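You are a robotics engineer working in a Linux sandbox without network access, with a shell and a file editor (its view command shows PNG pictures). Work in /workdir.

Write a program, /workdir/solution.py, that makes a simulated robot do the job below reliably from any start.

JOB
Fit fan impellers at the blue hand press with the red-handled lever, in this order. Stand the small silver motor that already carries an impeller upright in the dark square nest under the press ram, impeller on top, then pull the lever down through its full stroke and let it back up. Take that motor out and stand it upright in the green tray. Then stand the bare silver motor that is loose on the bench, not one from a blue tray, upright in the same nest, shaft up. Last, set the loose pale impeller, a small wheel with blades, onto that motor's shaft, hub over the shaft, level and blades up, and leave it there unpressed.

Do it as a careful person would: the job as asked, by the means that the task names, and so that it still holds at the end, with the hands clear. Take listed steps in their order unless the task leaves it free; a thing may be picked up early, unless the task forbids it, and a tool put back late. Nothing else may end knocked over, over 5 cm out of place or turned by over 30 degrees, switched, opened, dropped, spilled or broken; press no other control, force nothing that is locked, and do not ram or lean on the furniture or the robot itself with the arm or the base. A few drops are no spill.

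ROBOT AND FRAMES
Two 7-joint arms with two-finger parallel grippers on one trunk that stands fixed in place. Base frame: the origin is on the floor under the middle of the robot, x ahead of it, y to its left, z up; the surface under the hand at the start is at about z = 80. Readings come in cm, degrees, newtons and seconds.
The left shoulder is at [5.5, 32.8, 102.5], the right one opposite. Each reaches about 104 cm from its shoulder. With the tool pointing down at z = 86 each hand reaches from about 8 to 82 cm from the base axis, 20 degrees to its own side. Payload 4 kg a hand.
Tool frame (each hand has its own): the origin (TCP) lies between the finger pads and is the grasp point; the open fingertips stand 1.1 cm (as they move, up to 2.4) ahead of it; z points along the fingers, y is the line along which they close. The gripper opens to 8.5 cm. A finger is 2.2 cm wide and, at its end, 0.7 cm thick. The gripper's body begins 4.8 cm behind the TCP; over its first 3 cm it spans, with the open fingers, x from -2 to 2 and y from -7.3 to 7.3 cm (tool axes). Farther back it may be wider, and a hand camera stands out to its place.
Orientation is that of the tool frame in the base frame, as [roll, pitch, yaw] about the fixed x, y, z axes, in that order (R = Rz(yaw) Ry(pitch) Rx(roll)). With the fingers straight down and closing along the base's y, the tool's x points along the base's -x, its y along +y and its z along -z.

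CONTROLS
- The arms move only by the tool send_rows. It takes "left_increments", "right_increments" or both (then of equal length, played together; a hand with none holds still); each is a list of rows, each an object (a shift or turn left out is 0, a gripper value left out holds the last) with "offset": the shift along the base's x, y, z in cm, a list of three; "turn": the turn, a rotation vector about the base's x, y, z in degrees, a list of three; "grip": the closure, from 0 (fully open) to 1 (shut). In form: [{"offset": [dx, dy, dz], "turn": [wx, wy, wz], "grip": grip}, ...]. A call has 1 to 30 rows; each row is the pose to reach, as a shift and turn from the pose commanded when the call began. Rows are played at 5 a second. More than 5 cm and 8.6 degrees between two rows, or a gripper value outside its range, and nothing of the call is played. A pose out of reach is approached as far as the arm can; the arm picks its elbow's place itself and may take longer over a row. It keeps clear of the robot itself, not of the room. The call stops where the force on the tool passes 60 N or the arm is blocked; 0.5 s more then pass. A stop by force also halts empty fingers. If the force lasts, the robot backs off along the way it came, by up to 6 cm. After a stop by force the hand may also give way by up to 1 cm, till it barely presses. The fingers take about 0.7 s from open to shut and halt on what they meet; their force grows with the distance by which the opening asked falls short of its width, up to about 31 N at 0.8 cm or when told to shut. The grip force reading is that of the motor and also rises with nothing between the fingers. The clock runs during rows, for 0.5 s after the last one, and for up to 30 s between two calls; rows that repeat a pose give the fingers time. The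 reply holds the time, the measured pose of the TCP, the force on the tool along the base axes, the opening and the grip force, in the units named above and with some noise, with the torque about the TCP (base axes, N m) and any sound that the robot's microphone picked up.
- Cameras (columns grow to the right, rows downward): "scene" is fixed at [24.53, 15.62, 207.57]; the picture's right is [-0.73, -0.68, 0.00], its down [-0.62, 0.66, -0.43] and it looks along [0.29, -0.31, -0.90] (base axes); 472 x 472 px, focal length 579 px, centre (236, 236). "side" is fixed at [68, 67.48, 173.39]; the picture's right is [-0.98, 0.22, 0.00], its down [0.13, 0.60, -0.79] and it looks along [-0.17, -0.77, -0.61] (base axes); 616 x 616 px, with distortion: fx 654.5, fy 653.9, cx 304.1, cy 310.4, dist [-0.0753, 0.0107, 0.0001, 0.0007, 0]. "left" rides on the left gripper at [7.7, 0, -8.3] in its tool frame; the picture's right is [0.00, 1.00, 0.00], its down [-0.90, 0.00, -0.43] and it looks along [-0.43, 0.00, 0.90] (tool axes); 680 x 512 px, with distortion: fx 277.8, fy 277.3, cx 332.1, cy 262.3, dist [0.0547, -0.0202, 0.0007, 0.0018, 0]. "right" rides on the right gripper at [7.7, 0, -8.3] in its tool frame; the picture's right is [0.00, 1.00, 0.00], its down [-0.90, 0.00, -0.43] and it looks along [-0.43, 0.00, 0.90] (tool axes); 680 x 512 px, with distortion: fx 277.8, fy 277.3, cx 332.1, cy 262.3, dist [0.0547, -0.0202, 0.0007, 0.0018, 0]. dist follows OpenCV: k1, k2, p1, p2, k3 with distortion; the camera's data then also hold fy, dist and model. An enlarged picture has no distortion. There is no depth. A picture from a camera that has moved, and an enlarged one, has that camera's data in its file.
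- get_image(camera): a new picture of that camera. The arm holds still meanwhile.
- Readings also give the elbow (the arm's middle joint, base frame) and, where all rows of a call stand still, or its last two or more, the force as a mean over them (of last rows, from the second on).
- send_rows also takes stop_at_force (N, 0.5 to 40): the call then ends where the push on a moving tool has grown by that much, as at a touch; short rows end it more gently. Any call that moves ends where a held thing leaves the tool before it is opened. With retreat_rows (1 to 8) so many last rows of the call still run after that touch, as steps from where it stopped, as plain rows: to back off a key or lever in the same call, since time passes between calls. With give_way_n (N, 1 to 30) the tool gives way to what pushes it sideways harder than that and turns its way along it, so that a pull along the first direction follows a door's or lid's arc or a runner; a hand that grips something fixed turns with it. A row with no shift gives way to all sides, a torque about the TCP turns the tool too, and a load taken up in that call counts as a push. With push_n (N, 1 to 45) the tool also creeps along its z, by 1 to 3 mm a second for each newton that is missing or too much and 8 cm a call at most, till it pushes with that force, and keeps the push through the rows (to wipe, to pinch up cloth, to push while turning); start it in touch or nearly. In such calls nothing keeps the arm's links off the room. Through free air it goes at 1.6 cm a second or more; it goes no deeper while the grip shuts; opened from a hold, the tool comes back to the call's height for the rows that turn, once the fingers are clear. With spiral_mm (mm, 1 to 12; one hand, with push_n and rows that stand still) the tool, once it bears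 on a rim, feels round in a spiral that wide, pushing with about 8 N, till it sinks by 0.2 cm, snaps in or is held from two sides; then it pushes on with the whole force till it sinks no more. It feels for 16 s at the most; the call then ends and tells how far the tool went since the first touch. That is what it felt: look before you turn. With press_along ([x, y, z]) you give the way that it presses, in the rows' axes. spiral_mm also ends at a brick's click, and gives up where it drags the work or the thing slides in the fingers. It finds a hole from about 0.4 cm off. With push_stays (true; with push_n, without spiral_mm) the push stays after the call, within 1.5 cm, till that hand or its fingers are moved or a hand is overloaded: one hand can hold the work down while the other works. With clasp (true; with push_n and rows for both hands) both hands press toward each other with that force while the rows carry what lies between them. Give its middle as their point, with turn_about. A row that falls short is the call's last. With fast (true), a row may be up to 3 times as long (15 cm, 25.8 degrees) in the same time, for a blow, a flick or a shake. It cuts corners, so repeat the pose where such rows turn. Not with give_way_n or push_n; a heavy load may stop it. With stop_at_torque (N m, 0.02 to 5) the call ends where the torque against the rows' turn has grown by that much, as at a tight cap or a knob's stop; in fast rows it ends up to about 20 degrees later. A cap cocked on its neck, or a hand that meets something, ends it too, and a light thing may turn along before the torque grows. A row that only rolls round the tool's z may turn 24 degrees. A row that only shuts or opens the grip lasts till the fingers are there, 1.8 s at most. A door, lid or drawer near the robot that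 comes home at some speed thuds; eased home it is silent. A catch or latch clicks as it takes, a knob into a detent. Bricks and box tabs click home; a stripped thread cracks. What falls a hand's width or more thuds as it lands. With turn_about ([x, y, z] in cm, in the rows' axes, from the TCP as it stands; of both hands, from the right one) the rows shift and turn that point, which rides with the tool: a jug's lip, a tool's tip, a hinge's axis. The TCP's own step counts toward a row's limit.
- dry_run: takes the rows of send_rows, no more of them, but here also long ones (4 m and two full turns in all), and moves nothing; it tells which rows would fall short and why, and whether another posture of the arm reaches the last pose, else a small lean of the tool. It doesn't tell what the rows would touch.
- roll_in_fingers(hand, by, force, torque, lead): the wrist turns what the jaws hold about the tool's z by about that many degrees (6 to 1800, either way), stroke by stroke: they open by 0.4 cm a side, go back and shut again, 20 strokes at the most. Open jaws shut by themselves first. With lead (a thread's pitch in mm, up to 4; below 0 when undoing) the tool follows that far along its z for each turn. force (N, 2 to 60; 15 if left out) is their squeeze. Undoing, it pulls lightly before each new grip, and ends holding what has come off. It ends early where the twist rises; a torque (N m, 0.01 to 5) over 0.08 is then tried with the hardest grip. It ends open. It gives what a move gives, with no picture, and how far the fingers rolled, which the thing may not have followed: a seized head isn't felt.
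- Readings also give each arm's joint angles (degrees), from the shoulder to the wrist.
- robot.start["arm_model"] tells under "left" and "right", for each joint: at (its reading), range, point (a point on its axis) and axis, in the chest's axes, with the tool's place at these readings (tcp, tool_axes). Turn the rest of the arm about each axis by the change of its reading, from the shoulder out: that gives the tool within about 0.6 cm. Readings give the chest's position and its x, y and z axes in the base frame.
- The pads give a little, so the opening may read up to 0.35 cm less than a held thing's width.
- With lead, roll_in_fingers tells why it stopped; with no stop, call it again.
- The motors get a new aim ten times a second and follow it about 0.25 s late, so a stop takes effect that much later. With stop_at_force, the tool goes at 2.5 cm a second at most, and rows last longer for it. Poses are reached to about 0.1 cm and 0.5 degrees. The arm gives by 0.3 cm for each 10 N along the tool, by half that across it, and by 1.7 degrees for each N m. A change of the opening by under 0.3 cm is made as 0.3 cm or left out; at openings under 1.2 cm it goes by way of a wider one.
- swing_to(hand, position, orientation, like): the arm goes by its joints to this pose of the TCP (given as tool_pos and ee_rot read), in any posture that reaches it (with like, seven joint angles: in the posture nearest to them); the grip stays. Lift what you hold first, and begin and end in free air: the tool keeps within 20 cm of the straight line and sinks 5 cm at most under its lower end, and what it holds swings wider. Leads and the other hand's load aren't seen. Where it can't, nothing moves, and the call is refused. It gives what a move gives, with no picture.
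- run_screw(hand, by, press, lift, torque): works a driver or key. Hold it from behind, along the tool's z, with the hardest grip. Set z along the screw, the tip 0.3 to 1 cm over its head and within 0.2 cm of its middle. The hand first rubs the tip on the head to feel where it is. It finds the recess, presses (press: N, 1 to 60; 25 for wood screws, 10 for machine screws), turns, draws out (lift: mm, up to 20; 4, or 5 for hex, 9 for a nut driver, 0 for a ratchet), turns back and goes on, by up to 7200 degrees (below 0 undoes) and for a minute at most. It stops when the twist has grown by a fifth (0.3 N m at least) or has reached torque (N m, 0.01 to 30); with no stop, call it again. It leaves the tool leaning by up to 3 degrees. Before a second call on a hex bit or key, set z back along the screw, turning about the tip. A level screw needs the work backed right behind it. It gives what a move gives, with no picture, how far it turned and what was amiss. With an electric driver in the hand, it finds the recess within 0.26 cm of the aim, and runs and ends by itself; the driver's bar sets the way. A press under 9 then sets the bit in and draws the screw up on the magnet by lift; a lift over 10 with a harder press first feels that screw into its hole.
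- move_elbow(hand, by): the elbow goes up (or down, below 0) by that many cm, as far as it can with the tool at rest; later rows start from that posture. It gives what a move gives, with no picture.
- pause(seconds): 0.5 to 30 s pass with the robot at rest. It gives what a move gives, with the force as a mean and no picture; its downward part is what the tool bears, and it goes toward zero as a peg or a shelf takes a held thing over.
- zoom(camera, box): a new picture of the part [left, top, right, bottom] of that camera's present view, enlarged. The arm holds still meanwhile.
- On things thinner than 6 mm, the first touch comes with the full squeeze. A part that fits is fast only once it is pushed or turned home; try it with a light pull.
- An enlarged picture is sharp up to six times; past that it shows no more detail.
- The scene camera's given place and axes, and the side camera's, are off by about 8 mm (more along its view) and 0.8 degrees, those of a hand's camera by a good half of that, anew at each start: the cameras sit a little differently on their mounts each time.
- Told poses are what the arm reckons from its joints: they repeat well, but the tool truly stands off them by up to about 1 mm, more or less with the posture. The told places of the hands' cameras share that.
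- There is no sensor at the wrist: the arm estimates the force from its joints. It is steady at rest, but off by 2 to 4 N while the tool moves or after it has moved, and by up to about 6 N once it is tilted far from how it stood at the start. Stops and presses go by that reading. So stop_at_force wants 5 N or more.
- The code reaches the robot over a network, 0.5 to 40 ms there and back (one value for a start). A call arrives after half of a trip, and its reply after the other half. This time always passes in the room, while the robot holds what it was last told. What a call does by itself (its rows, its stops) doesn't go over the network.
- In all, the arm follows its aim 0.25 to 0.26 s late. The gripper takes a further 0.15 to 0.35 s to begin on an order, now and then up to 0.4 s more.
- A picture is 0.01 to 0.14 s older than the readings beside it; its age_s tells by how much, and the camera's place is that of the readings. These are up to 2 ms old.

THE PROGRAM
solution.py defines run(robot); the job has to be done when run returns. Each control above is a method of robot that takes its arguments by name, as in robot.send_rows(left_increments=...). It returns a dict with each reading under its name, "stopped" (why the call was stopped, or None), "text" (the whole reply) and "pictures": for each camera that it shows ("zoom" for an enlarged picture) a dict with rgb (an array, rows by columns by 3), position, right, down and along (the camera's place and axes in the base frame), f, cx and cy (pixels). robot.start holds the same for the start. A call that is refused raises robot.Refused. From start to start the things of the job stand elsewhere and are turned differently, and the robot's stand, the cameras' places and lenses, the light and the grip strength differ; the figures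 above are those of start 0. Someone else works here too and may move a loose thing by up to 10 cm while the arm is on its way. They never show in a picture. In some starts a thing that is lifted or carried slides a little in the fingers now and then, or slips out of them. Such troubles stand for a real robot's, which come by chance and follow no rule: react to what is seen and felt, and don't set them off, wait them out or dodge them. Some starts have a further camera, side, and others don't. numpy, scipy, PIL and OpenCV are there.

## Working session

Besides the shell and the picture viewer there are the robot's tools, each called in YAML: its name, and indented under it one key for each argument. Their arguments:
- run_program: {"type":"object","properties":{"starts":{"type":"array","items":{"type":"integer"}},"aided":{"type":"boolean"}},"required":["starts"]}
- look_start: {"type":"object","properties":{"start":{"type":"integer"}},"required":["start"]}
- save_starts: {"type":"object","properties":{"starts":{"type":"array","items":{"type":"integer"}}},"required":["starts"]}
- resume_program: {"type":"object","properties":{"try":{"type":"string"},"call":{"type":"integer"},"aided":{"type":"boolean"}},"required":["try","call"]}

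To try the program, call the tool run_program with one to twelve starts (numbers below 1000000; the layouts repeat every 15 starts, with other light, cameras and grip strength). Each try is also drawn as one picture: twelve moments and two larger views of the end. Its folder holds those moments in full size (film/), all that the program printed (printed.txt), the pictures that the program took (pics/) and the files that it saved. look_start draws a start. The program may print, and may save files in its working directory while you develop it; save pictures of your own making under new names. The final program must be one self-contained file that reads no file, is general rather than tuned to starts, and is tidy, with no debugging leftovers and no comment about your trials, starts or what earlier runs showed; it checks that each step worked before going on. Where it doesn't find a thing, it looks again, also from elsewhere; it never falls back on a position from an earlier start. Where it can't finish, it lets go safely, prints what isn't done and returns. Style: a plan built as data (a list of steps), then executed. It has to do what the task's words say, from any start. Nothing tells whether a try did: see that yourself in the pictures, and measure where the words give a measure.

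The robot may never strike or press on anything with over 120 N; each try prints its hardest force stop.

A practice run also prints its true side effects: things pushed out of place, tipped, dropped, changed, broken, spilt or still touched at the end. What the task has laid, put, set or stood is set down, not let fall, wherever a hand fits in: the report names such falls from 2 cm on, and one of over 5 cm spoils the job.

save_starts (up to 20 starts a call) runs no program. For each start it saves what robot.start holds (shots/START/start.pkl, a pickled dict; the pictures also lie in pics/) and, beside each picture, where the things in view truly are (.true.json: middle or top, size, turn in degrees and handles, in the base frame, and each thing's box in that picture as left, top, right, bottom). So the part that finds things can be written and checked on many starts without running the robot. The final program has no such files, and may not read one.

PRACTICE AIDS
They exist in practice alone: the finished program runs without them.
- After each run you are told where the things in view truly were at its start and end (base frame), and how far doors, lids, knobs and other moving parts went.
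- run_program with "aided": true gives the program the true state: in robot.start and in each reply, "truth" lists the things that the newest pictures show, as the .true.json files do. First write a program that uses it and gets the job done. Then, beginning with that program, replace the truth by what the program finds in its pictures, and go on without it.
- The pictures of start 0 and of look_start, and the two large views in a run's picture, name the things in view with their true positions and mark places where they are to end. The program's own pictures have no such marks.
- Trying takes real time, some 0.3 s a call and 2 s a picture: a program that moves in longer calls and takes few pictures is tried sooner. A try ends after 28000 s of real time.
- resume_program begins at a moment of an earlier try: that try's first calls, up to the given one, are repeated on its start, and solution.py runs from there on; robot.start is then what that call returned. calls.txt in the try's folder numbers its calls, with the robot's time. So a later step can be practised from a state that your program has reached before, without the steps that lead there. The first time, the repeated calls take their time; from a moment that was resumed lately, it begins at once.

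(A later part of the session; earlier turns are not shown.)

```bash
cd /workdir && cat src/p0_head.py src/p1_arm.py src/p2_parts.py
```

```text
"""Fit fan impellers at the hand press.

The left arm does the work with its fingers nearly level, so that the hand fits under the press
head; the right arm stands aside. Things are found by colour and then measured by fitting their
edges. Lengths are in cm, angles in degrees and forces in N, all in the base frame.
"""
from collections.abc import Callable
from contextlib import suppress
from dataclasses import dataclass, replace
from functools import cache, cached_property
from itertools import chain, product

import cv2
import numpy as np
from scipy import ndimage, optimize, spatial
from scipy.spatial.transform import Rotation

UP = np.array([0.0, 0.0, 1.0])


class Trouble(Exception):
    """Something did not go as planned; the step may be tried again after a new look."""


class FellShort(Trouble):
    """The arm did not get to a pose."""


class NoWay(Trouble):
    """A part cannot be taken where it stands in a way that suits its place."""


def unit(vector):
    return vector / np.linalg.norm(vector, axis=-1, keepdims=True)


def turn(vector):
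    """Rotation matrix of a rotation vector."""
    return Rotation.from_rotvec(vector, degrees=True).as_matrix()


def turn_between(first, second):
    """Rotation vector that takes the first set of axes to the second."""
    return Rotation.from_matrix(second @ first.T).as_rotvec(degrees=True)


def heading(yaw):
    return np.array([np.cos(np.radians(yaw)), np.sin(np.radians(yaw)), 0.0])


def pointing(yaw, tilt):
    """The direction that is raised by tilt from straight down, toward the heading."""
    yaw, tilt = np.broadcast_arrays(np.radians(yaw), np.radians(tilt))
    return np.stack([np.sin(tilt) * np.cos(yaw), np.sin(tilt) * np.sin(yaw), -np.cos(tilt)], -1)


def tool_axes(yaw, tilt):
    """The tool's axes with the fingers pointing that way and the camera on top."""
    x, z = pointing(yaw, tilt + 90), pointing(yaw, tilt)
    return np.column_stack([x, np.cross(z, x), z])


def spaced(low, high, step):
    """Even steps of at most that size, both ends included."""
    return np.linspace(low, high, int(np.ceil(abs(high - low) / step - 1e-9)) + 1)


def grid(*axes):
    """Every combination of the values, one to a row."""
    return np.stack(np.meshgrid(*axes, indexing="ij"), -1).reshape(-1, len(axes)).astype(float)


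def ring(radius, height, count):
    angle = np.linspace(0, 2 * np.pi, count, endpoint=False)
    return np.column_stack([radius * np.cos(angle), radius * np.sin(angle), np.full(count, height)])


def turned(profile, sides):
    """Corners of a round solid, from its (radius, height) pairs."""
    return np.vstack([ring(radius, height, sides) for radius, height in profile])


@dataclass
class Pose:
    """Where a thing is: its origin (a part's foot, the nest's floor, under the tray's middle) and axes."""
    at: np.ndarray
    axes: np.ndarray

    def place(self, points):
        return self.at + np.asarray(points, float) @ self.axes.T

    def local(self, points):
        return (points - self.at) @ self.axes

    def carry(self, other):
        """The pose that is given in this one's frame."""
        return Pose(self.place(other.at), self.axes @ other.axes)

    def relative(self, other):
        """The other pose in this one's frame."""
        return Pose(self.local(other.at), self.axes.T @ other.axes)

    @property
    def yaw(self):
        return np.degrees(np.arctan2(self.axes[1, 0], self.axes[0, 0]))

    @property
    def lean(self):
        return np.degrees(np.arccos(np.clip(self.axes[2, 2], -1, 1)))


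def standing(at, yaw=0.0):
    return Pose(np.array(at, float), turn(yaw * UP))


# ---------------------------------------------------------------------------------------- the arm

FULL_OPENING = 8.5
STEEP = 45  # a hand tilted by less than this works from above
UPPER_ARM, FOREARM, WRIST_TO_TCP = 42.1, 31.4, 31.0


class Arm:
    """One arm: moves that are checked against the readings, and its kinematics."""

    def __init__(self, robot, side):
        self.robot, self.side, self.reply = robot, side, robot.start
        model = robot.start["arm_model"][side]
        chest, origin = np.array(robot.start["chest axes"]).T, np.array(robot.start["chest position"])
        self.model_angles, self.limits = np.array(model["at"]), np.array(model["range"])
        self.model_points = np.array(model["point"]) @ chest.T + origin
        self.model_axes = unit(np.array(model["axis"]) @ chest.T)
        self.model_tool = chest @ model["tcp"] + origin, chest @ np.array(model["tool_axes"]).T
        self.shoulder = self.model_points[1]

    def reading(self, name):
        return np.array(self.reply[f"{self.side}_{name}"], float)

    @property
    def position(self):
        return self.reading("tool_pos")

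    @property
    def axes(self):
        return Rotation.from_euler("xyz", self.reading("ee_rot"), degrees=True).as_matrix()

    @property
    def pose(self):
        return Pose(self.position, self.axes)

    @property
    def yaw(self):
        """The hand's heading, counted from the direction in which the arm reaches out."""
        closing, line = self.axes[:, 1], self.position - self.shoulder
        outward = np.degrees(np.arctan2(line[1], line[0]))
        return outward + (np.degrees(np.arctan2(closing[0], -closing[1])) - outward + 180) % 360 - 180

    @property
    def tilt(self):
        return np.degrees(np.arctan2(self.axes[2, 0], -self.axes[2, 2]))

    @property
    def opening(self):
        return float(self.reading("grip_width"))

    def forward(self, angles):
        """Position and axes of the tool at these joint angles."""
        axes, shift = np.eye(3), np.zeros(3)
        for point, axis, angle in zip(self.model_points, self.model_axes, angles - self.model_angles):
            joint = turn(axis * angle)
            shift, axes = shift + axes @ (point - joint @ point), axes @ joint
        return axes @ self.model_tool[0] + shift, axes @ self.model_tool[1]

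    def posture(self, pose, tilt):
        """Joint angles for a pose, elbow on top; the wrist bends down for a steep hand, else up."""
        position, axes = pose[:3], tool_axes(pose[3], tilt)

        def error(angles):
            reached, reached_axes = self.forward(angles)
            return np.r_[reached - position, 0.5 * turn_between(reached_axes, axes), 0.1 * angles[2]]

        wrist = position - WRIST_TO_TCP * axes[:, 2] - self.shoulder
        guess = [-np.degrees(np.arctan2(wrist[1], wrist[0])), 40, 0, 100, 0, 60 if tilt < STEEP else -60, 0]
        result = optimize.least_squares(error, guess, bounds=(self.limits[:, 0] + 4, self.limits[:, 1] - 4))
        if result.cost > 0.01:
            raise Trouble("no posture reaches the pose")
        return result.x

    def elbow_on_top(self, wrists):
        """The highest elbow for these wrist places, where all joints have the most room."""
        line = wrists - self.shoulder
        span = np.linalg.norm(line, axis=-1, keepdims=True)
        line = line / span
        along = (UPPER_ARM ** 2 - FOREARM ** 2 + span ** 2) / (2 * span)
        across = np.sqrt(np.maximum(UPPER_ARM ** 2 - along ** 2, 0))
        return self.shoulder + along * line + across * unit(UP - line[..., 2:] * line)

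    def slack(self, positions, yaw, tilt):
        """About how many cm these tool poses keep from the arm's limits and from a straight wrist."""
        wrists = positions - WRIST_TO_TCP * pointing(yaw, tilt)
        line = wrists - self.shoulder
        span = np.linalg.norm(line, axis=-1)
        forearm = unit(wrists - self.elbow_on_top(wrists))
        bend = np.degrees(np.arccos(np.clip(np.sum(forearm * pointing(yaw, tilt), -1), -1, 1)))
        twist = np.abs(yaw - np.degrees(np.arctan2(line[..., 1], line[..., 0])))
        return np.minimum.reduce([span - 27, 70.5 - span, wrists[..., 0] - 19,
                                  (bend - 13) / 2, (105 - bend) / 2, (140 - twist) / 4])

    def swing(self, angles):
        """Go along the straight line in joint space, in hops short enough to be predictable."""
        start = self.reading("joint angles")
        for part in spaced(0, 1, 36 / max(np.abs(angles - start).max(), 36))[1:]:
            like = start + part * (angles - start)
            position, axes = self.forward(like)
            orientation = Rotation.from_matrix(axes).as_euler("xyz", degrees=True)
            self.reply = self.robot.swing_to(hand=self.side, position=position.tolist(),
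                                             orientation=orientation.tolist(), like=like.tolist())
            if self.reply["stopped"]:
                raise Trouble(f"the {self.side} arm was stopped: {self.reply['stopped']}")

    def raise_elbow(self):
        top = self.elbow_on_top(self.position - WRIST_TO_TCP * self.axes[:, 2])
        sunk = top[2] - self.reading("elbow")[2]
        if sunk > 3:
            self.reply = self.robot.move_elbow(hand=self.side, by=float(sunk - 0.5))

    def send(self, poses, origin=None, **options):
        """One call of rows; origin is the commanded pose, where a load bends the arm off it."""
        position, axes = origin or (self.position, self.axes)
        rows = [{"offset": (p - position).tolist(), "turn": turn_between(axes, a).tolist()} for p, a in poses]
        self.reply = self.robot.send_rows(**{f"{self.side}_increments": rows}, **options)
        for line in self.reply["text"].split("\n"):
            if "heard" in line or "out of reach" in line:
                log(">>", line[:150])
        return self.reply["stopped"]

    def follow(self, waypoints, step):
        """Go through the waypoints in free air, at most step cm to a row."""
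        poses = [(self.position, self.axes)]
        for position, axes in waypoints:
            last, last_axes = poses[-1]
            rotation = turn_between(last_axes, axes)
            rows = max(np.linalg.norm(position - last) / step, np.linalg.norm(rotation) / min(3 * step, 7), 1)
            poses += [(last + t * (position - last), turn(t * rotation) @ last_axes)
                      for t in spaced(0, 1, 1 / rows)[1:]]
        for first in range(1, len(poses), 30):
            if first > 1:
                self.raise_elbow()
            part = poses[first:first + 30]
            if self.send(part):
                log("STOP", self.reply["stopped"], first, self.position, self.opening)
                raise Trouble(f"the arm was stopped: {self.reply['stopped']}")
            log("J", self.reading("joint angles").round()) if np.abs(self.reading("joint angles")[[2, 4]]).max() > 100 else None
            if np.linalg.norm(self.position - part[-1][0]) > 0.7:
                raise FellShort("the arm fell short of its aim")

    def shift(self, offset, step=2.0):
        self.follow([(self.position + offset, self.axes)], step)

    def settle(self):
        self.reply = self.robot.pause(seconds=0.5)

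    def feel_along(self, offset, force):
        """Creep by an offset, or until something pushes back; tells whether it did."""
        rows = [(self.position + part * offset, self.axes) for part in spaced(0, 1, 0.45 / np.linalg.norm(offset))[1:]]
        return bool(self.send(rows, stop_at_force=force))

    def lower_to_touch(self, depth, aside=0.0):
        """Sink slowly until the held thing bears on something; tells whether it did."""
        rows = [(self.position + aside - d * UP, self.axes) for d in spaced(0, depth, max(0.1, depth / 29))[1:]]
        return bool(self.send(rows, stop_at_force=5))

    def set_opening(self, width):
        rows = [{"grip": float(np.clip(1 - width / FULL_OPENING, 0, 1))}]
        self.reply = self.robot.send_rows(**{f"{self.side}_increments": rows})


# -------------------------------------------------------------------------------------- the parts

def pad_tip(opening):
    """How far the fingertips stand ahead of the TCP; they swing forward as they close."""
    return np.sqrt(32.5 - (opening / 2 - 0.6) ** 2) - 3.28


@dataclass(frozen=True)
class Grip:
    """How a part is taken: the hand's tilt, the TCP's place from the part's foot, the openings."""
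    tilt: float
    back: float
    up: float
    opening: float
    width: float
    blind: bool = False  # whether the part cannot be measured in the shut fingers
    turn: float | None = None  # the hand's heading from the part's, where that matters
    slide: float = 2.3  # how far the part can sink in the fingers and still be held

    def tool(self, spots):
        """Hand poses (x, y, z, yaw) for a part whose foot and approach are given in the same form."""
        spots = np.asarray(spots, float)
        yaw = np.radians(spots[..., 3])
        return spots + np.stack([-self.back * np.cos(yaw), -self.back * np.sin(yaw), self.up + 0 * yaw, 0 * yaw], -1)

    def approach(self, yaw):
        """The hand's heading for a part that has this one."""
        return (yaw + (self.turn or 0) + 210) % 360 - 210


@dataclass(frozen=True, eq=False)
class Kind:
    """A loose part as it stands upright."""
    name: str
    bulk: tuple  # cylinders: radius, bottom, top
    wheel: float | None  # the height of its impeller
    repose: tuple  # the angles by which its axis can rise when it has fallen over on level ground
    grips: tuple
    fallen, rise, rest = False, 90, standing([0, 0, 0])

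    @property
    def upright(self):
        return self

    @property
    def middle(self):
        return self.bulk[-1][2] / 2 * UP

    @cached_property
    def solids(self):
        return [turned([(radius, bottom), (radius, top)], 16) for radius, bottom, top in self.bulk]


@dataclass(frozen=True)
class Fallen:
    """A part that has fallen over, from the ground under its middle; its top points along x and rises by an angle."""
    upright: Kind
    rise: float
    fallen = True

    @property
    def name(self):
        return f"fallen {self.upright.name}"

    @cached_property
    def rest(self):
        """The frame of the upright part."""
        axes = turn([0, 90 - self.rise, 0])
        lowest = (np.vstack(self.upright.solids) @ axes[2]).min()
        return Pose(np.array([-axes[0] @ self.upright.middle, 0, -lowest]), axes)

    @cached_property
    def solids(self):
        return [self.rest.place(solid) for solid in self.upright.solids]

    @property
    def raised(self):
        """What it is, and how it is held, once the hand has turned it up; an overturned impeller takes two turns."""
        if self.upright is not WHEEL:
            return self.upright, LOW_ON_THE_BODY
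        return (WHEEL, WHEEL.grips[0]) if self.rise > -45 else (Fallen(WHEEL, 0), ON_EDGE)

    def handles(self, side, tilt):
        """Where a hand with this heading and tilt can pinch it: the height, the width and the angle off square.

        The motor with the loose impeller is never taken by its ends: the fingers would press the impeller on.
        """
        part, (along, across, _) = self.upright, heading(side)
        skew = np.degrees(np.arcsin(abs(across) * np.cos(np.radians(self.rise))))
        tilt_to_axis = tilt + (90 - self.rise) * along
        if skew < 46 and (part is BARE or part is not WHEEL and tilt_to_axis >= LOW_ON_THE_BODY.tilt):
            yield MOTOR_BODY / 2, 2 * MOTOR_RADIUS, skew
        if skew < 46 and (part is WHEEL or part is not BARE and tilt_to_axis < 130):
            yield part.wheel + 0.45, 2 * WHEEL_RADIUS, skew
        if skew > 54 and part is not FITTED:
            yield part.middle[2], 2 * part.middle[2] + 0.3, 90 - skew

    @cached_property
    def grips(self):
        """The grip with which the hand can turn it up, then those that only serve to move it, best first."""
        form, last = self.raised
        x, _, z = self.rest.place(form.rest.local([-last.back, 0, last.up]))
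        first = Grip(last.tilt - form.rise + self.rise, -x, z, last.width + 1.8, last.width, True, 0)
        if self.rise == -90:
            return replace(first, turn=None), *WHEEL.grips
        rated = []
        for side, tilt, lift in product(spaced(-180, 165, 15), (66, 25, 0, 71, 75), spaced(0, 2, 0.5)):
            for height, width, skew in self.handles(side, tilt):
                (ahead, _, down), tip = pointing(0, tilt) * [1, 1, -1], pad_tip(width)
                handle, below = self.rest.place([0, 0, height]), tip * down + 1.1 * ahead
                back = (tip - 1.15) * ahead - handle @ heading(side)
                up = max(handle[2] + (tip - 1.15) * down, below + 0.3) + lift
                opening = min(width + 1.8 + skew / 25, FULL_OPENING)
                if up - below < handle[2] + (0.2 if width > 6 else -0.4):
                    rated.append((skew + 10 * lift, Grip(tilt, back, up, opening, width, True, side)))
        return first, *(grip for _, grip in sorted(rated, key=lambda each: each[0]))


MOTOR_RADIUS, MOTOR_BODY, SHAFT_TIP = 1.4, 3.8, 5.3
WHEEL_RADIUS, WHEEL_HEIGHT, BLADE_PITCH = 2.6, 1.55, 360 / 11
BY_THE_BODY = Grip(tilt=70, back=1.35, up=2.7, opening=6.4, width=2.8, slide=1.8)
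LOW_ON_THE_BODY = Grip(tilt=64, back=1.45, up=2.3, opening=6.4, width=2.8)
ON_EDGE = Grip(tilt=66, back=1.7, up=3.0, opening=6.8, width=5.2, blind=True, turn=0)

FITTED = Kind("motor with the loose impeller", ((MOTOR_RADIUS, 0, 4.7), (WHEEL_RADIUS, 4.7, 6.3)), 4.7, (14,),
              (BY_THE_BODY, Grip(tilt=70, back=0.7, up=5.7, opening=6.6, width=5.2)))
PRESSED = Kind("pressed motor", ((MOTOR_RADIUS, 0, 4.2), (WHEEL_RADIUS, 4.2, 5.8)), 4.2, (16,),
               (Grip(tilt=70, back=1.35, up=2.55, opening=6.4, width=2.8, slide=1.8),
                Grip(tilt=70, back=0.7, up=5.0, opening=6.6, width=5.2)))
BARE = Kind("bare motor", ((MOTOR_RADIUS, 0, SHAFT_TIP),), None, (0,),
            (Grip(tilt=70, back=1.1, up=2.75, opening=5.4, width=2.8),
             Grip(tilt=70, back=1.2, up=5.95, opening=3.6, width=0.3, blind=True)))
WHEEL = Kind("impeller", ((WHEEL_RADIUS, 0, WHEEL_HEIGHT),), 0.0, (-90, 0),
             (Grip(tilt=66, back=0.7, up=2.05, opening=6.8, width=5.2, slide=1.5),
              Grip(tilt=0, back=0.0, up=2.5, opening=6.6, width=5.2),
              Grip(tilt=25, back=0.3, up=2.6, opening=6.6, width=5.2)))

# The press, from the middle of the nest's floor: x toward its column, y to the left.
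NEST_HEIGHT, NEST_HALF, NEST_OUTER, NEST_RIM = 3.8, 2.13, 2.65, 0.5
PLATE = (-6.1, 14.85, -8.0, 8.0, -0.8)  # front, back, right, left, top
PRESS_STANDING = (PLATE, (6.5, 15.0, -3.7, 3.7, 40.0))
PRESS_HANGING = ((-1.5, 1.5, -1.5, 1.5, 11.3), (-3.2, 12.0, -3.7, 3.7, 16.5), (0.5, 12.0, -8.0, 0.0, 18.5))
LEVER_PIVOT, LEVER_REST, LEVER_STROKE, LEVER_GRIP = np.array([3.0, -6.0, 21.1]), 72.9, 100.0, 20.5

TRAY_HALF, TRAY_WALL, TRAY_HEIGHT, TRAY_FLOOR = np.array([12.4, 8.9]), 0.8, 2.9, 0.4


def rectangle(front, back, right, left, height=0.0):
    return np.array([[front, right, height], [back, right, height], [back, left, height], [front, left, height]])


def tray_walls(height):
    (x, y), wall = TRAY_HALF, TRAY_WALL
    return [rectangle(*wall_box, height) for wall_box in
            ((-x, x, -y, wall - y), (-x, x, y - wall, y), (-x, wall - x, -y, y), (x - wall, x, -y, y))]
```

```bash
cd /workdir && cat src/p3a_fit.py src/p3b_models.py
```

```text
# ------------------------------------------------------------------------------ pictures and fits

CELL, EDGE_WAYS = 0.25, 8
MAP_CORNER, MAP_SHAPE = np.array([-10.0, -80.0]), (480, 720)
MAP_POINTS = np.dstack([MAP_CORNER + CELL * np.dstack(np.indices(MAP_SHAPE)), np.zeros(MAP_SHAPE)])


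def cell_of(point):
    return tuple(np.clip(np.round((point[:2] - MAP_CORNER) / CELL), 0, np.subtract(MAP_SHAPE, 1)).astype(int))


def draw(chart, points, value, corner=MAP_CORNER):
    """Fill the outline of the points, seen from above, on a map."""
    cells = np.round(16 * (points[:, :2] - corner) / CELL).astype(np.int32)
    return cv2.fillConvexPoly(chart, cv2.convexHull(cells[:, ::-1].copy()), float(value), shift=4)


def disc(radius):
    return cv2.getStructuringElement(cv2.MORPH_ELLIPSE, (2 * round(radius / CELL) + 1,) * 2)


def ramp(value, low, high):
    return np.clip((value - low) / (high - low), 0, 1)


class Picture:
    """A picture from a camera at a known pose; hand is the gripper in it, as a model and its pose."""

    def __init__(self, data, camera, hand=()):
        self.camera, self.hand = camera, list(hand)
        self.focal = np.array([data["f"], data.get("fy", data["f"])])
        self.centre = np.array([data["cx"], data["cy"]]) - 0.5
        self.distortion = np.array(data.get("dist", [0.0] * 5))
        self.rgb = cv2.GaussianBlur(np.asarray(data["rgb"], np.float32), (0, 0), 0.8)
        self.size = np.array(self.rgb.shape[1::-1])

    def project(self, points):
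        """Pixels of points; far outside the picture for points that are not well in front."""
        x, y, z = np.moveaxis(self.camera.local(points), -1, 0)
        front = z > 0.45 * np.hypot(x, y)
        x, y = x / np.where(front, z, 1e9), y / np.where(front, z, 1e9)
        k1, k2, p1, p2, k3 = self.distortion
        r2 = x * x + y * y
        gain = 1 + r2 * (k1 + r2 * (k2 + r2 * k3)) + 2 * (p1 * y + p2 * x)
        pixels = np.stack([x * gain + p2 * r2, y * gain + p1 * r2], -1) * self.focal + self.centre
        return np.where(front[..., None], pixels, -1e4)

    def inside(self, pixels):
        return np.all((pixels > 3) & (pixels < self.size - 4), -1)

    def shows(self, points, things):
        """Which points are in the picture and behind none of these things, each a model and its pose."""
        seen = self.inside(self.project(points))
        for model, pose in things:
            seen[seen] = ~model.hides(pose.local(points[seen]), pose.local(self.camera.at))
        return seen

    @staticmethod
    def sample(image, pixels, **border):
        return cv2.remap(image, pixels.astype(np.float32), None, cv2.INTER_LINEAR, **border)

    @cached_property
    def colours(self):
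        """How much each pixel looks like bench or tray, like the tray, like the press and like a part."""
        red, green, blue = np.moveaxis(np.log(self.rgb + 4), -1, 0)
        greenness, blueness = green - (red + blue) / 2, blue - red
        greenish = ramp(greenness, 0.11, 0.19) * ramp(blueness, -0.5, -0.3)
        grey = ramp(np.abs(greenness), 0.19, 0.11) * ramp(np.abs(blueness), 0.55, 0.35)
        return {"green": greenish, "tray": greenish * ramp(greenness, 0.42, 0.54),
                "blue": (1 - greenish) * ramp(blueness, 0.35, 0.55), "pale": grey * ramp(green, 4.1, 4.4),
                "blueness": blueness}

    def uncovered(self, things):
        """Which pixels show none of these things, each a model and its pose."""
        columns, rows = self.size // 4
        pixels = 4 * grid(range(rows), range(columns))[:, ::-1] + 1.5
        rays = cv2.undistortPoints((pixels - self.centre) / self.focal, np.eye(3), self.distortion)[:, 0]
        far = self.camera.place(100 * np.column_stack([rays, np.ones(len(rays))]))
        covered = np.zeros(len(far), bool)
        for model, pose in things:
            covered |= model.hides(pose.local(far), pose.local(self.camera.at))
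        clear = cv2.erode(np.float32(~covered).reshape(rows, columns), None)
        return cv2.resize(clear, tuple(self.size))

    @cached_property
    def past_hand(self):
        return self.uncovered(self.hand)

    def chart(self, image, height):
        """An image of the picture's size, laid onto the map of a level plane; 0 where nothing is seen."""
        return self.sample(image, self.project(MAP_POINTS + height * UP))

    @cached_property
    def edge_maps(self):
        """For each way that an edge can run, how strong an edge runs that way close to each pixel."""
        dx, dy = (cv2.Sobel(self.rgb, cv2.CV_32F, *order) / 4 for order in ((1, 0), (0, 1)))
        slopes = np.array([np.linalg.norm(dy * np.cos(angle) - dx * np.sin(angle), axis=-1)
                           for angle in np.arange(EDGE_WAYS, dtype=np.float32) * np.pi / EDGE_WAYS])
        contrast = slopes * (slopes > 0.9 * slopes.max(0)) / (self.rgb.mean(-1) + 25)
        return [cv2.blur(cv2.dilate(each ** 2 / (each ** 2 + 0.1 ** 2), np.ones((5, 5))), (5, 5)) for each in contrast]

    def edges_across(self, pixels, normals, reach):
        """Offsets and strengths (0 to 1) of the edges that cross each normal within reach."""
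        offsets = np.arange(-reach - 2, reach + 3)
        lines = pixels[:, None] + offsets[:, None] * normals[:, None]
        along = normals[:, None, ::-1] * [1, -1]
        profiles = sum(self.sample(self.rgb, lines + side * along, borderMode=cv2.BORDER_REPLICATE)
                       for side in (-2, 0, 2)) / 3
        slope = np.linalg.norm(profiles[:, 2:] - profiles[:, :-2], axis=-1)
        before, at, after = slope[:, :-2], slope[:, 1:-1], slope[:, 2:]
        peak = (at > before) & (at >= after)
        shift = np.where(peak, 0.5 * (after - before) / np.maximum(2 * at - before - after, 1e-9), 0)
        contrast = at / (profiles[:, 2:-2].mean(-1) + 25)
        return offsets[2:-2] + shift, peak * contrast ** 2 / (contrast ** 2 + 0.07 ** 2)


class Model:
    """A thing as convex solids, each given by its corners, with sample points along their edges."""

    def __init__(self, solids, spacing):
        self.planes, samples = [], []
        for corners in solids:
            hull = spatial.ConvexHull(corners)
            self.planes.append(np.unique(hull.equations.round(6), axis=0))
            normals = hull.equations[:, :3]
            for face, corner in np.ndindex(hull.simplices.shape):
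                other = hull.neighbors[face, corner]
                if other > face and normals[face] @ normals[other] < 0.9999:
                    first, last = corners[np.delete(hull.simplices[face], corner)]
                    count = round(np.linalg.norm(last - first) / spacing)
                    samples += [(first + t * (last - first), unit(last - first), normals[face], normals[other])
                                for t in (np.arange(count) + 0.5) / max(count, 1)]
        self.points, self.tangents, *self.faces = np.swapaxes(samples, 0, 1)

    def hides(self, points, eye):
        """Which points lie behind the solids, all in the model's frame."""
        hidden = np.zeros(len(points), bool)
        for planes in self.planes:
            depth = points @ planes[:, :3].T + planes[:, 3] + 0.01
            rate = (eye - points) @ planes[:, :3].T + 1e-12
            enter = np.where(rate < 0, -depth / rate, 0).max(1)
            hidden |= enter < np.where(rate > 0, -depth / rate, 1).min(1)
        return hidden

    def visible(self, pose, picture, others):
        """Points and tangents of the outline and of the sharp edges that a picture shows past the others."""
        eye = pose.local(picture.camera.at)
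        first, second = (np.sum(normal * (eye - self.points), 1) > 0 for normal in self.faces)
        sharp = np.sum(self.faces[0] * self.faces[1], 1) < 0.78
        chosen = np.flatnonzero((first != second) | first & sharp)
        chosen = chosen[picture.shows(pose.place(self.points[chosen]), [(self, pose), *others])]
        return pose.place(self.points[chosen]), self.tangents[chosen] @ pose.axes.T


def fit(model, pose, pictures, freedom, reach, others=()):
    """Move a model until its edges lie on those in the pictures; gives the pose and the share that do.

    freedom is how far the first pose may be off (three shifts, three turns; 0 holds one fixed),
    reach how many cm away an edge is looked for at first, and others are things that may hide it.
    """
    freedom = np.array(freedom) * [1, 1, 1, *[np.radians(1)] * 3]
    pivot, total, share = model.points.mean(0), np.zeros(6), 0.0
    for near in (reach, reach / 2.5, reach / 6, 0):
        terms = []
        for picture in pictures:
            points, tangents = model.visible(pose, picture, [*picture.hand, *others])
            if len(points) < 8:
                continue
            pixels = picture.project(points)
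            rates = np.stack([picture.project(points + 0.01 * way) - pixels for way in np.eye(3)], -1) / 0.01
            normals = unit(np.einsum("nij,nj->ni", rates, tangents)[:, ::-1] * [1, -1])
            pull = np.einsum("ni,nij->nj", normals, rates)
            spread = max(near * np.median(np.linalg.norm(pull, axis=1)) / 2, 1.5)
            jacobian = np.hstack([pull, np.cross(points - pose.place(pivot), pull)]) * freedom
            terms.append((jacobian, spread, *picture.edges_across(pixels, normals, int(2.5 * spread) + 2)))
        if not terms:
            return pose, 0.0
        step = np.zeros(6)
        for narrowing in np.geomspace(1, 0.5, 7):
            matrix, vector, matched = np.eye(6), -total, []
            for jacobian, spread, offsets, strengths in terms:
                sigma = spread * narrowing
                votes = strengths * np.exp(-0.5 * ((offsets - (jacobian @ step)[:, None]) / sigma) ** 2)
                weights = 1 / (votes.sum(1) + 0.15) / sigma ** 2
                matrix += jacobian.T @ (jacobian * (weights * votes.sum(1))[:, None])
                vector += jacobian.T @ (weights * np.sum(votes * offsets, 1))
                matched.append(votes.max(1))
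            step = np.linalg.solve(matrix, vector)
        total, share = total + step, np.concatenate(matched).mean()
        rotation, middle = turn(np.degrees(step * freedom)[3:]), pose.place(pivot)
        pose = Pose(middle + (step * freedom)[:3] + rotation @ (pose.at - middle), rotation @ pose.axes)
    return pose, share


def share_of(fitted):
    return fitted[1]


def cover(model, pose, picture, others, shifts=np.zeros((1, 3))):
    """At each shift, the share of a model's edges that have a picture's edge near them; hidden ones count half."""
    points, tangents = model.visible(pose, picture, [])
    pixels = picture.project(points)
    dx, dy = (picture.project(points + 0.01 * tangents) - pixels).T
    ways = np.round(np.arctan2(dy, dx) / np.pi * EDGE_WAYS) % EDGE_WAYS
    _, apart = np.unique(np.column_stack([pixels // 9, ways]), axis=0, return_index=True)
    seen = apart[picture.shows(points[apart], [*picture.hand, *others])]
    found = [picture.sample(edges, picture.project(points[seen[ways[seen] == way]] + shifts[:, None])) - 0.5
             for way, edges in enumerate(picture.edge_maps) if way in ways[seen]]
    return 0.5 + np.hstack([np.zeros((len(shifts), 1)), *found]).sum(1) / (len(apart) + 10)


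def overlays(model, poses, shifts, picture, others, count):
    """The few of these poses that cover the most edges, each at its best shift."""
    covers = np.array([cover(model, pose, picture, others, shifts) for pose in poses])
    return [Pose(poses[best].at + shifts[covers[best].argmax()], poses[best].axes)
            for best in np.argsort(-covers.max(1))[:count]]


def match(pictures, colour, height, pattern, yaws=(0.0,), others=()):
    """Maps of how well a pattern fits a colour at that height (1 at best), and at which yaw.

    The pattern is a list of outlines drawn one over the other, each with the weight of its field:
    above 0 where the colour should be, below 0 where it should not. What shows one of the other
    things does not count as that colour.
    """
    votes = sum(each.chart(np.dstack([2 * each.colours[colour] * each.uncovered(others) - 1, np.ones_like(each.past_hand)])
                           * each.past_hand[..., None], height) for each in pictures)
    chart = votes[..., 0] / np.maximum(votes[..., 1], 1)
    half = round(max(np.linalg.norm(outline, axis=1).max() for outline, _ in pattern) / CELL)
    scores = []
    for yaw in yaws:
        fields = np.full((2 * half + 1,) * 2, -1, np.float32)
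        for number, (outline, _) in enumerate(pattern):
            draw(fields, outline @ turn(yaw * UP).T, number, corner=-half * CELL)
        kernel = sum(weight * (fields == number) / np.sum(fields == number) for number, (_, weight) in enumerate(pattern))
        scores.append(cv2.filter2D(chart, -1, kernel, borderType=cv2.BORDER_CONSTANT))
    return np.max(scores, axis=0), np.array(yaws)[np.argmax(scores, axis=0)]


def block(x, y, z):
    return grid(x, y, z)


def walls(outer, inner, heights):
    (x, y), (i, j) = outer, inner
    return [solid for side in (-1, 1) for solid in (block([-x, x], [side * j, side * y], heights),
                                                    block([side * i, side * x], [-y, y], heights))]


def pad_model(opening):
    """Both finger pads in the tool's frame: a light plate and its dark rubber, rounded at the tip."""
    tip, arc = pad_tip(opening), np.radians([0, 30, 60, 90])
    half = np.vstack([[1.1, tip - 3.74], np.column_stack([0.6 + 0.5 * np.cos(arc), tip - 0.5 + 0.5 * np.sin(arc)])])
    outline = np.vstack([half, half * [-1, 1]])
    return Model([np.array([[x, side * (opening / 2 + y), z] for x, z in outline for y in layer])
                  for side in (-1, 1) for layer in ((0, 0.147), (0.147, 0.655))], 0.1)


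def gripper_model(opening):
    """The gripper in the tool's frame, roughly: it only serves to tell what the camera cannot see."""
    tip, inner = pad_tip(opening), opening / 2
    solids = [block([-3.9, 3.9], [-2.2, 2.2], [-12, -6.2])]
    for side in ([1, 1, 1], [1, -1, 1]):
        solids += [block([-1.15, 1.15], [inner - 0.03, inner + 0.7], [tip - 3.8, tip + 0.03]) * side,
                   np.vstack([block([-0.9, 0.9], [inner + 0.6, inner + 1.3], [tip - 0.6]),
                              block([-1.4, 1.4], [inner + 0.1, inner + 2.0], [tip - 4.0])]) * side,
                   np.vstack([block([-1.9, 1.9], [inner + 0.1, inner + 2.6], [tip - 4.3]),
                              block([-2.0, 2.0], [0.6, 8.5], [-8.5])]) * side]
    return Model(solids, 5.0)


WHEEL_SOLIDS = [turned([(2.55, 0), (2.59, 0.04), (2.59, 0.11), (2.55, 0.15)], 24),
                turned([(0.49, 0.15), (0.49, 1.46), (0.4, WHEEL_HEIGHT)], 12),
                *[block([0.735, 0.858], [0.648, 2.355], [0.15, 1.35]) @ turn(blade * BLADE_PITCH * UP)
                  for blade in range(11)]]
MOTOR_SOLIDS = [turned([(1.34, 0), (1.41, 0.07), (1.41, 0.62)], 20),
                turned([(1.38, 0.62), (1.38, 3.685), (1.265, MOTOR_BODY)], 20),
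                turned([(0.475, MOTOR_BODY), (0.475, 4.05), (0.425, 4.1)], 12),
                turned([(0.123, 4.1), (0.123, SHAFT_TIP)], 10)]
LYING_MOTOR_SOLIDS = [turned([(1.39, 0.03), (1.41, 0.62)], 40), turned([(1.39, 0.62), (1.37, 3.74)], 40),
                      *MOTOR_SOLIDS[2:]]
WHEEL_MODEL, MOTOR_MODEL = Model(WHEEL_SOLIDS, 0.2), Model(MOTOR_SOLIDS, 0.1)
PRESS_MODEL = Model([np.vstack([block([-5.6, 14.35], [-7.5, 7.5], [-NEST_HEIGHT, -0.8]),
                                block([-6.1, 14.85], [-8, 8], [-3.3, -1.3])]),
                     *walls((2.65, 2.65), (2.13, 2.13), [-0.8, 0.5]), block([-2.6, 2.6], [-2.6, 2.6], [-0.8, 0]),
                     *[turned([(0.57, -0.8), (0.57, -0.5)], 10) + bolt for bolt in grid([-4.6, 13], [-6.5, 6.5], [0])],
                     np.vstack([block([6.87, 14], [-3.2, 3.2], [-0.8]), block([5.5, 12], [-3.2, 3.2], [16.5])]),
                     block([-1.2, 1.2], [-1.2, 1.2], [11.3, 16.5]), block([-3.2, 12], [-3.7, 3.7], [16.5, 24.8])], 0.4)
TRAY_MODEL = Model([*walls(TRAY_HALF - 0.4, TRAY_HALF - TRAY_WALL, [0, 2.6]), block([-12, 12], [-8.5, 8.5], [0, TRAY_FLOOR]),
                    *walls(TRAY_HALF, TRAY_HALF - TRAY_WALL, [2.6, TRAY_HEIGHT])], 0.6)

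PRESS_PATTERN = [(rectangle(-10, 6, -12, 12), -0.3), (rectangle(-6.5, 6, -8.5, 8.5), 0),
                 (rectangle(-5.6, 6, -7.5, 7.5), 0.45), (rectangle(-2.6, 2.6, -2.6, 2.6), -0.25)]
TRAY_PATTERN = [(rectangle(-15, 15, -11.5, 11.5), -0.5), (rectangle(-12.4, 12.4, -8.9, 8.9), 0.5)]
WHEEL_PATTERN = [(ring(radius, 0, 24), weight) for radius, weight in ((3.9, -0.5), (2.9, 0), (2.4, 0.35), (1.7, 0.15))]
MOTOR_PATTERN = [(ring(radius, 0, 24), weight)
                 for radius, weight in ((2.4, -0.4), (1.6, 0), (1.15, 0.45), (0.6, 0), (0.35, -0.15))]
HEAP_PATTERN = [(ring(radius, 0, 24), weight) for radius, weight in ((5.4, -0.5), (4.2, 0), (1.2, 0.5))]


@dataclass(frozen=True)
class Looks:
    """How a part shows in pictures."""
    model: Model  # the edges that are fitted
    seat: Pose  # that model's place on the part
    good: float  # the share of them that a good fit matches
    bulk: Model  # what it hides
    height: float  # of the pale face by which it is searched for
    radius: float
    pattern: list
    spins: tuple  # turns about its axis from which fits are begun

    def starts(self, pose):
        return [pose.carry(self.seat).carry(standing([0, 0, 0], spin)) for spin in self.spins]


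@cache
def whole_model(part):
    wheel = [] if part is BARE else [solid + part.wheel * UP for solid in WHEEL_SOLIDS]
    return Model(wheel if part is WHEEL else wheel + LYING_MOTOR_SOLIDS, 0.15)


@cache
def looks(kind):
    """An upright part is measured by its top alone, a fallen one by all of it."""
    part, bulk = kind.upright, Model(kind.solids, 1.0)
    spins = (0,) if part is BARE else tuple(np.arange(4) * BLADE_PITCH / 4)
    if kind.fallen:
        return Looks(whole_model(part), kind.rest, 0.84, bulk, kind.rest.place(part.middle)[2], 0.7, HEAP_PATTERN, spins)
    if kind is BARE:
        return Looks(MOTOR_MODEL, kind.rest, 0.45, bulk, MOTOR_BODY, 0.9, MOTOR_PATTERN, spins)
    return Looks(WHEEL_MODEL, standing(kind.wheel * UP), 0.55, bulk, kind.wheel + 0.6, 1.9, WHEEL_PATTERN, spins)
```

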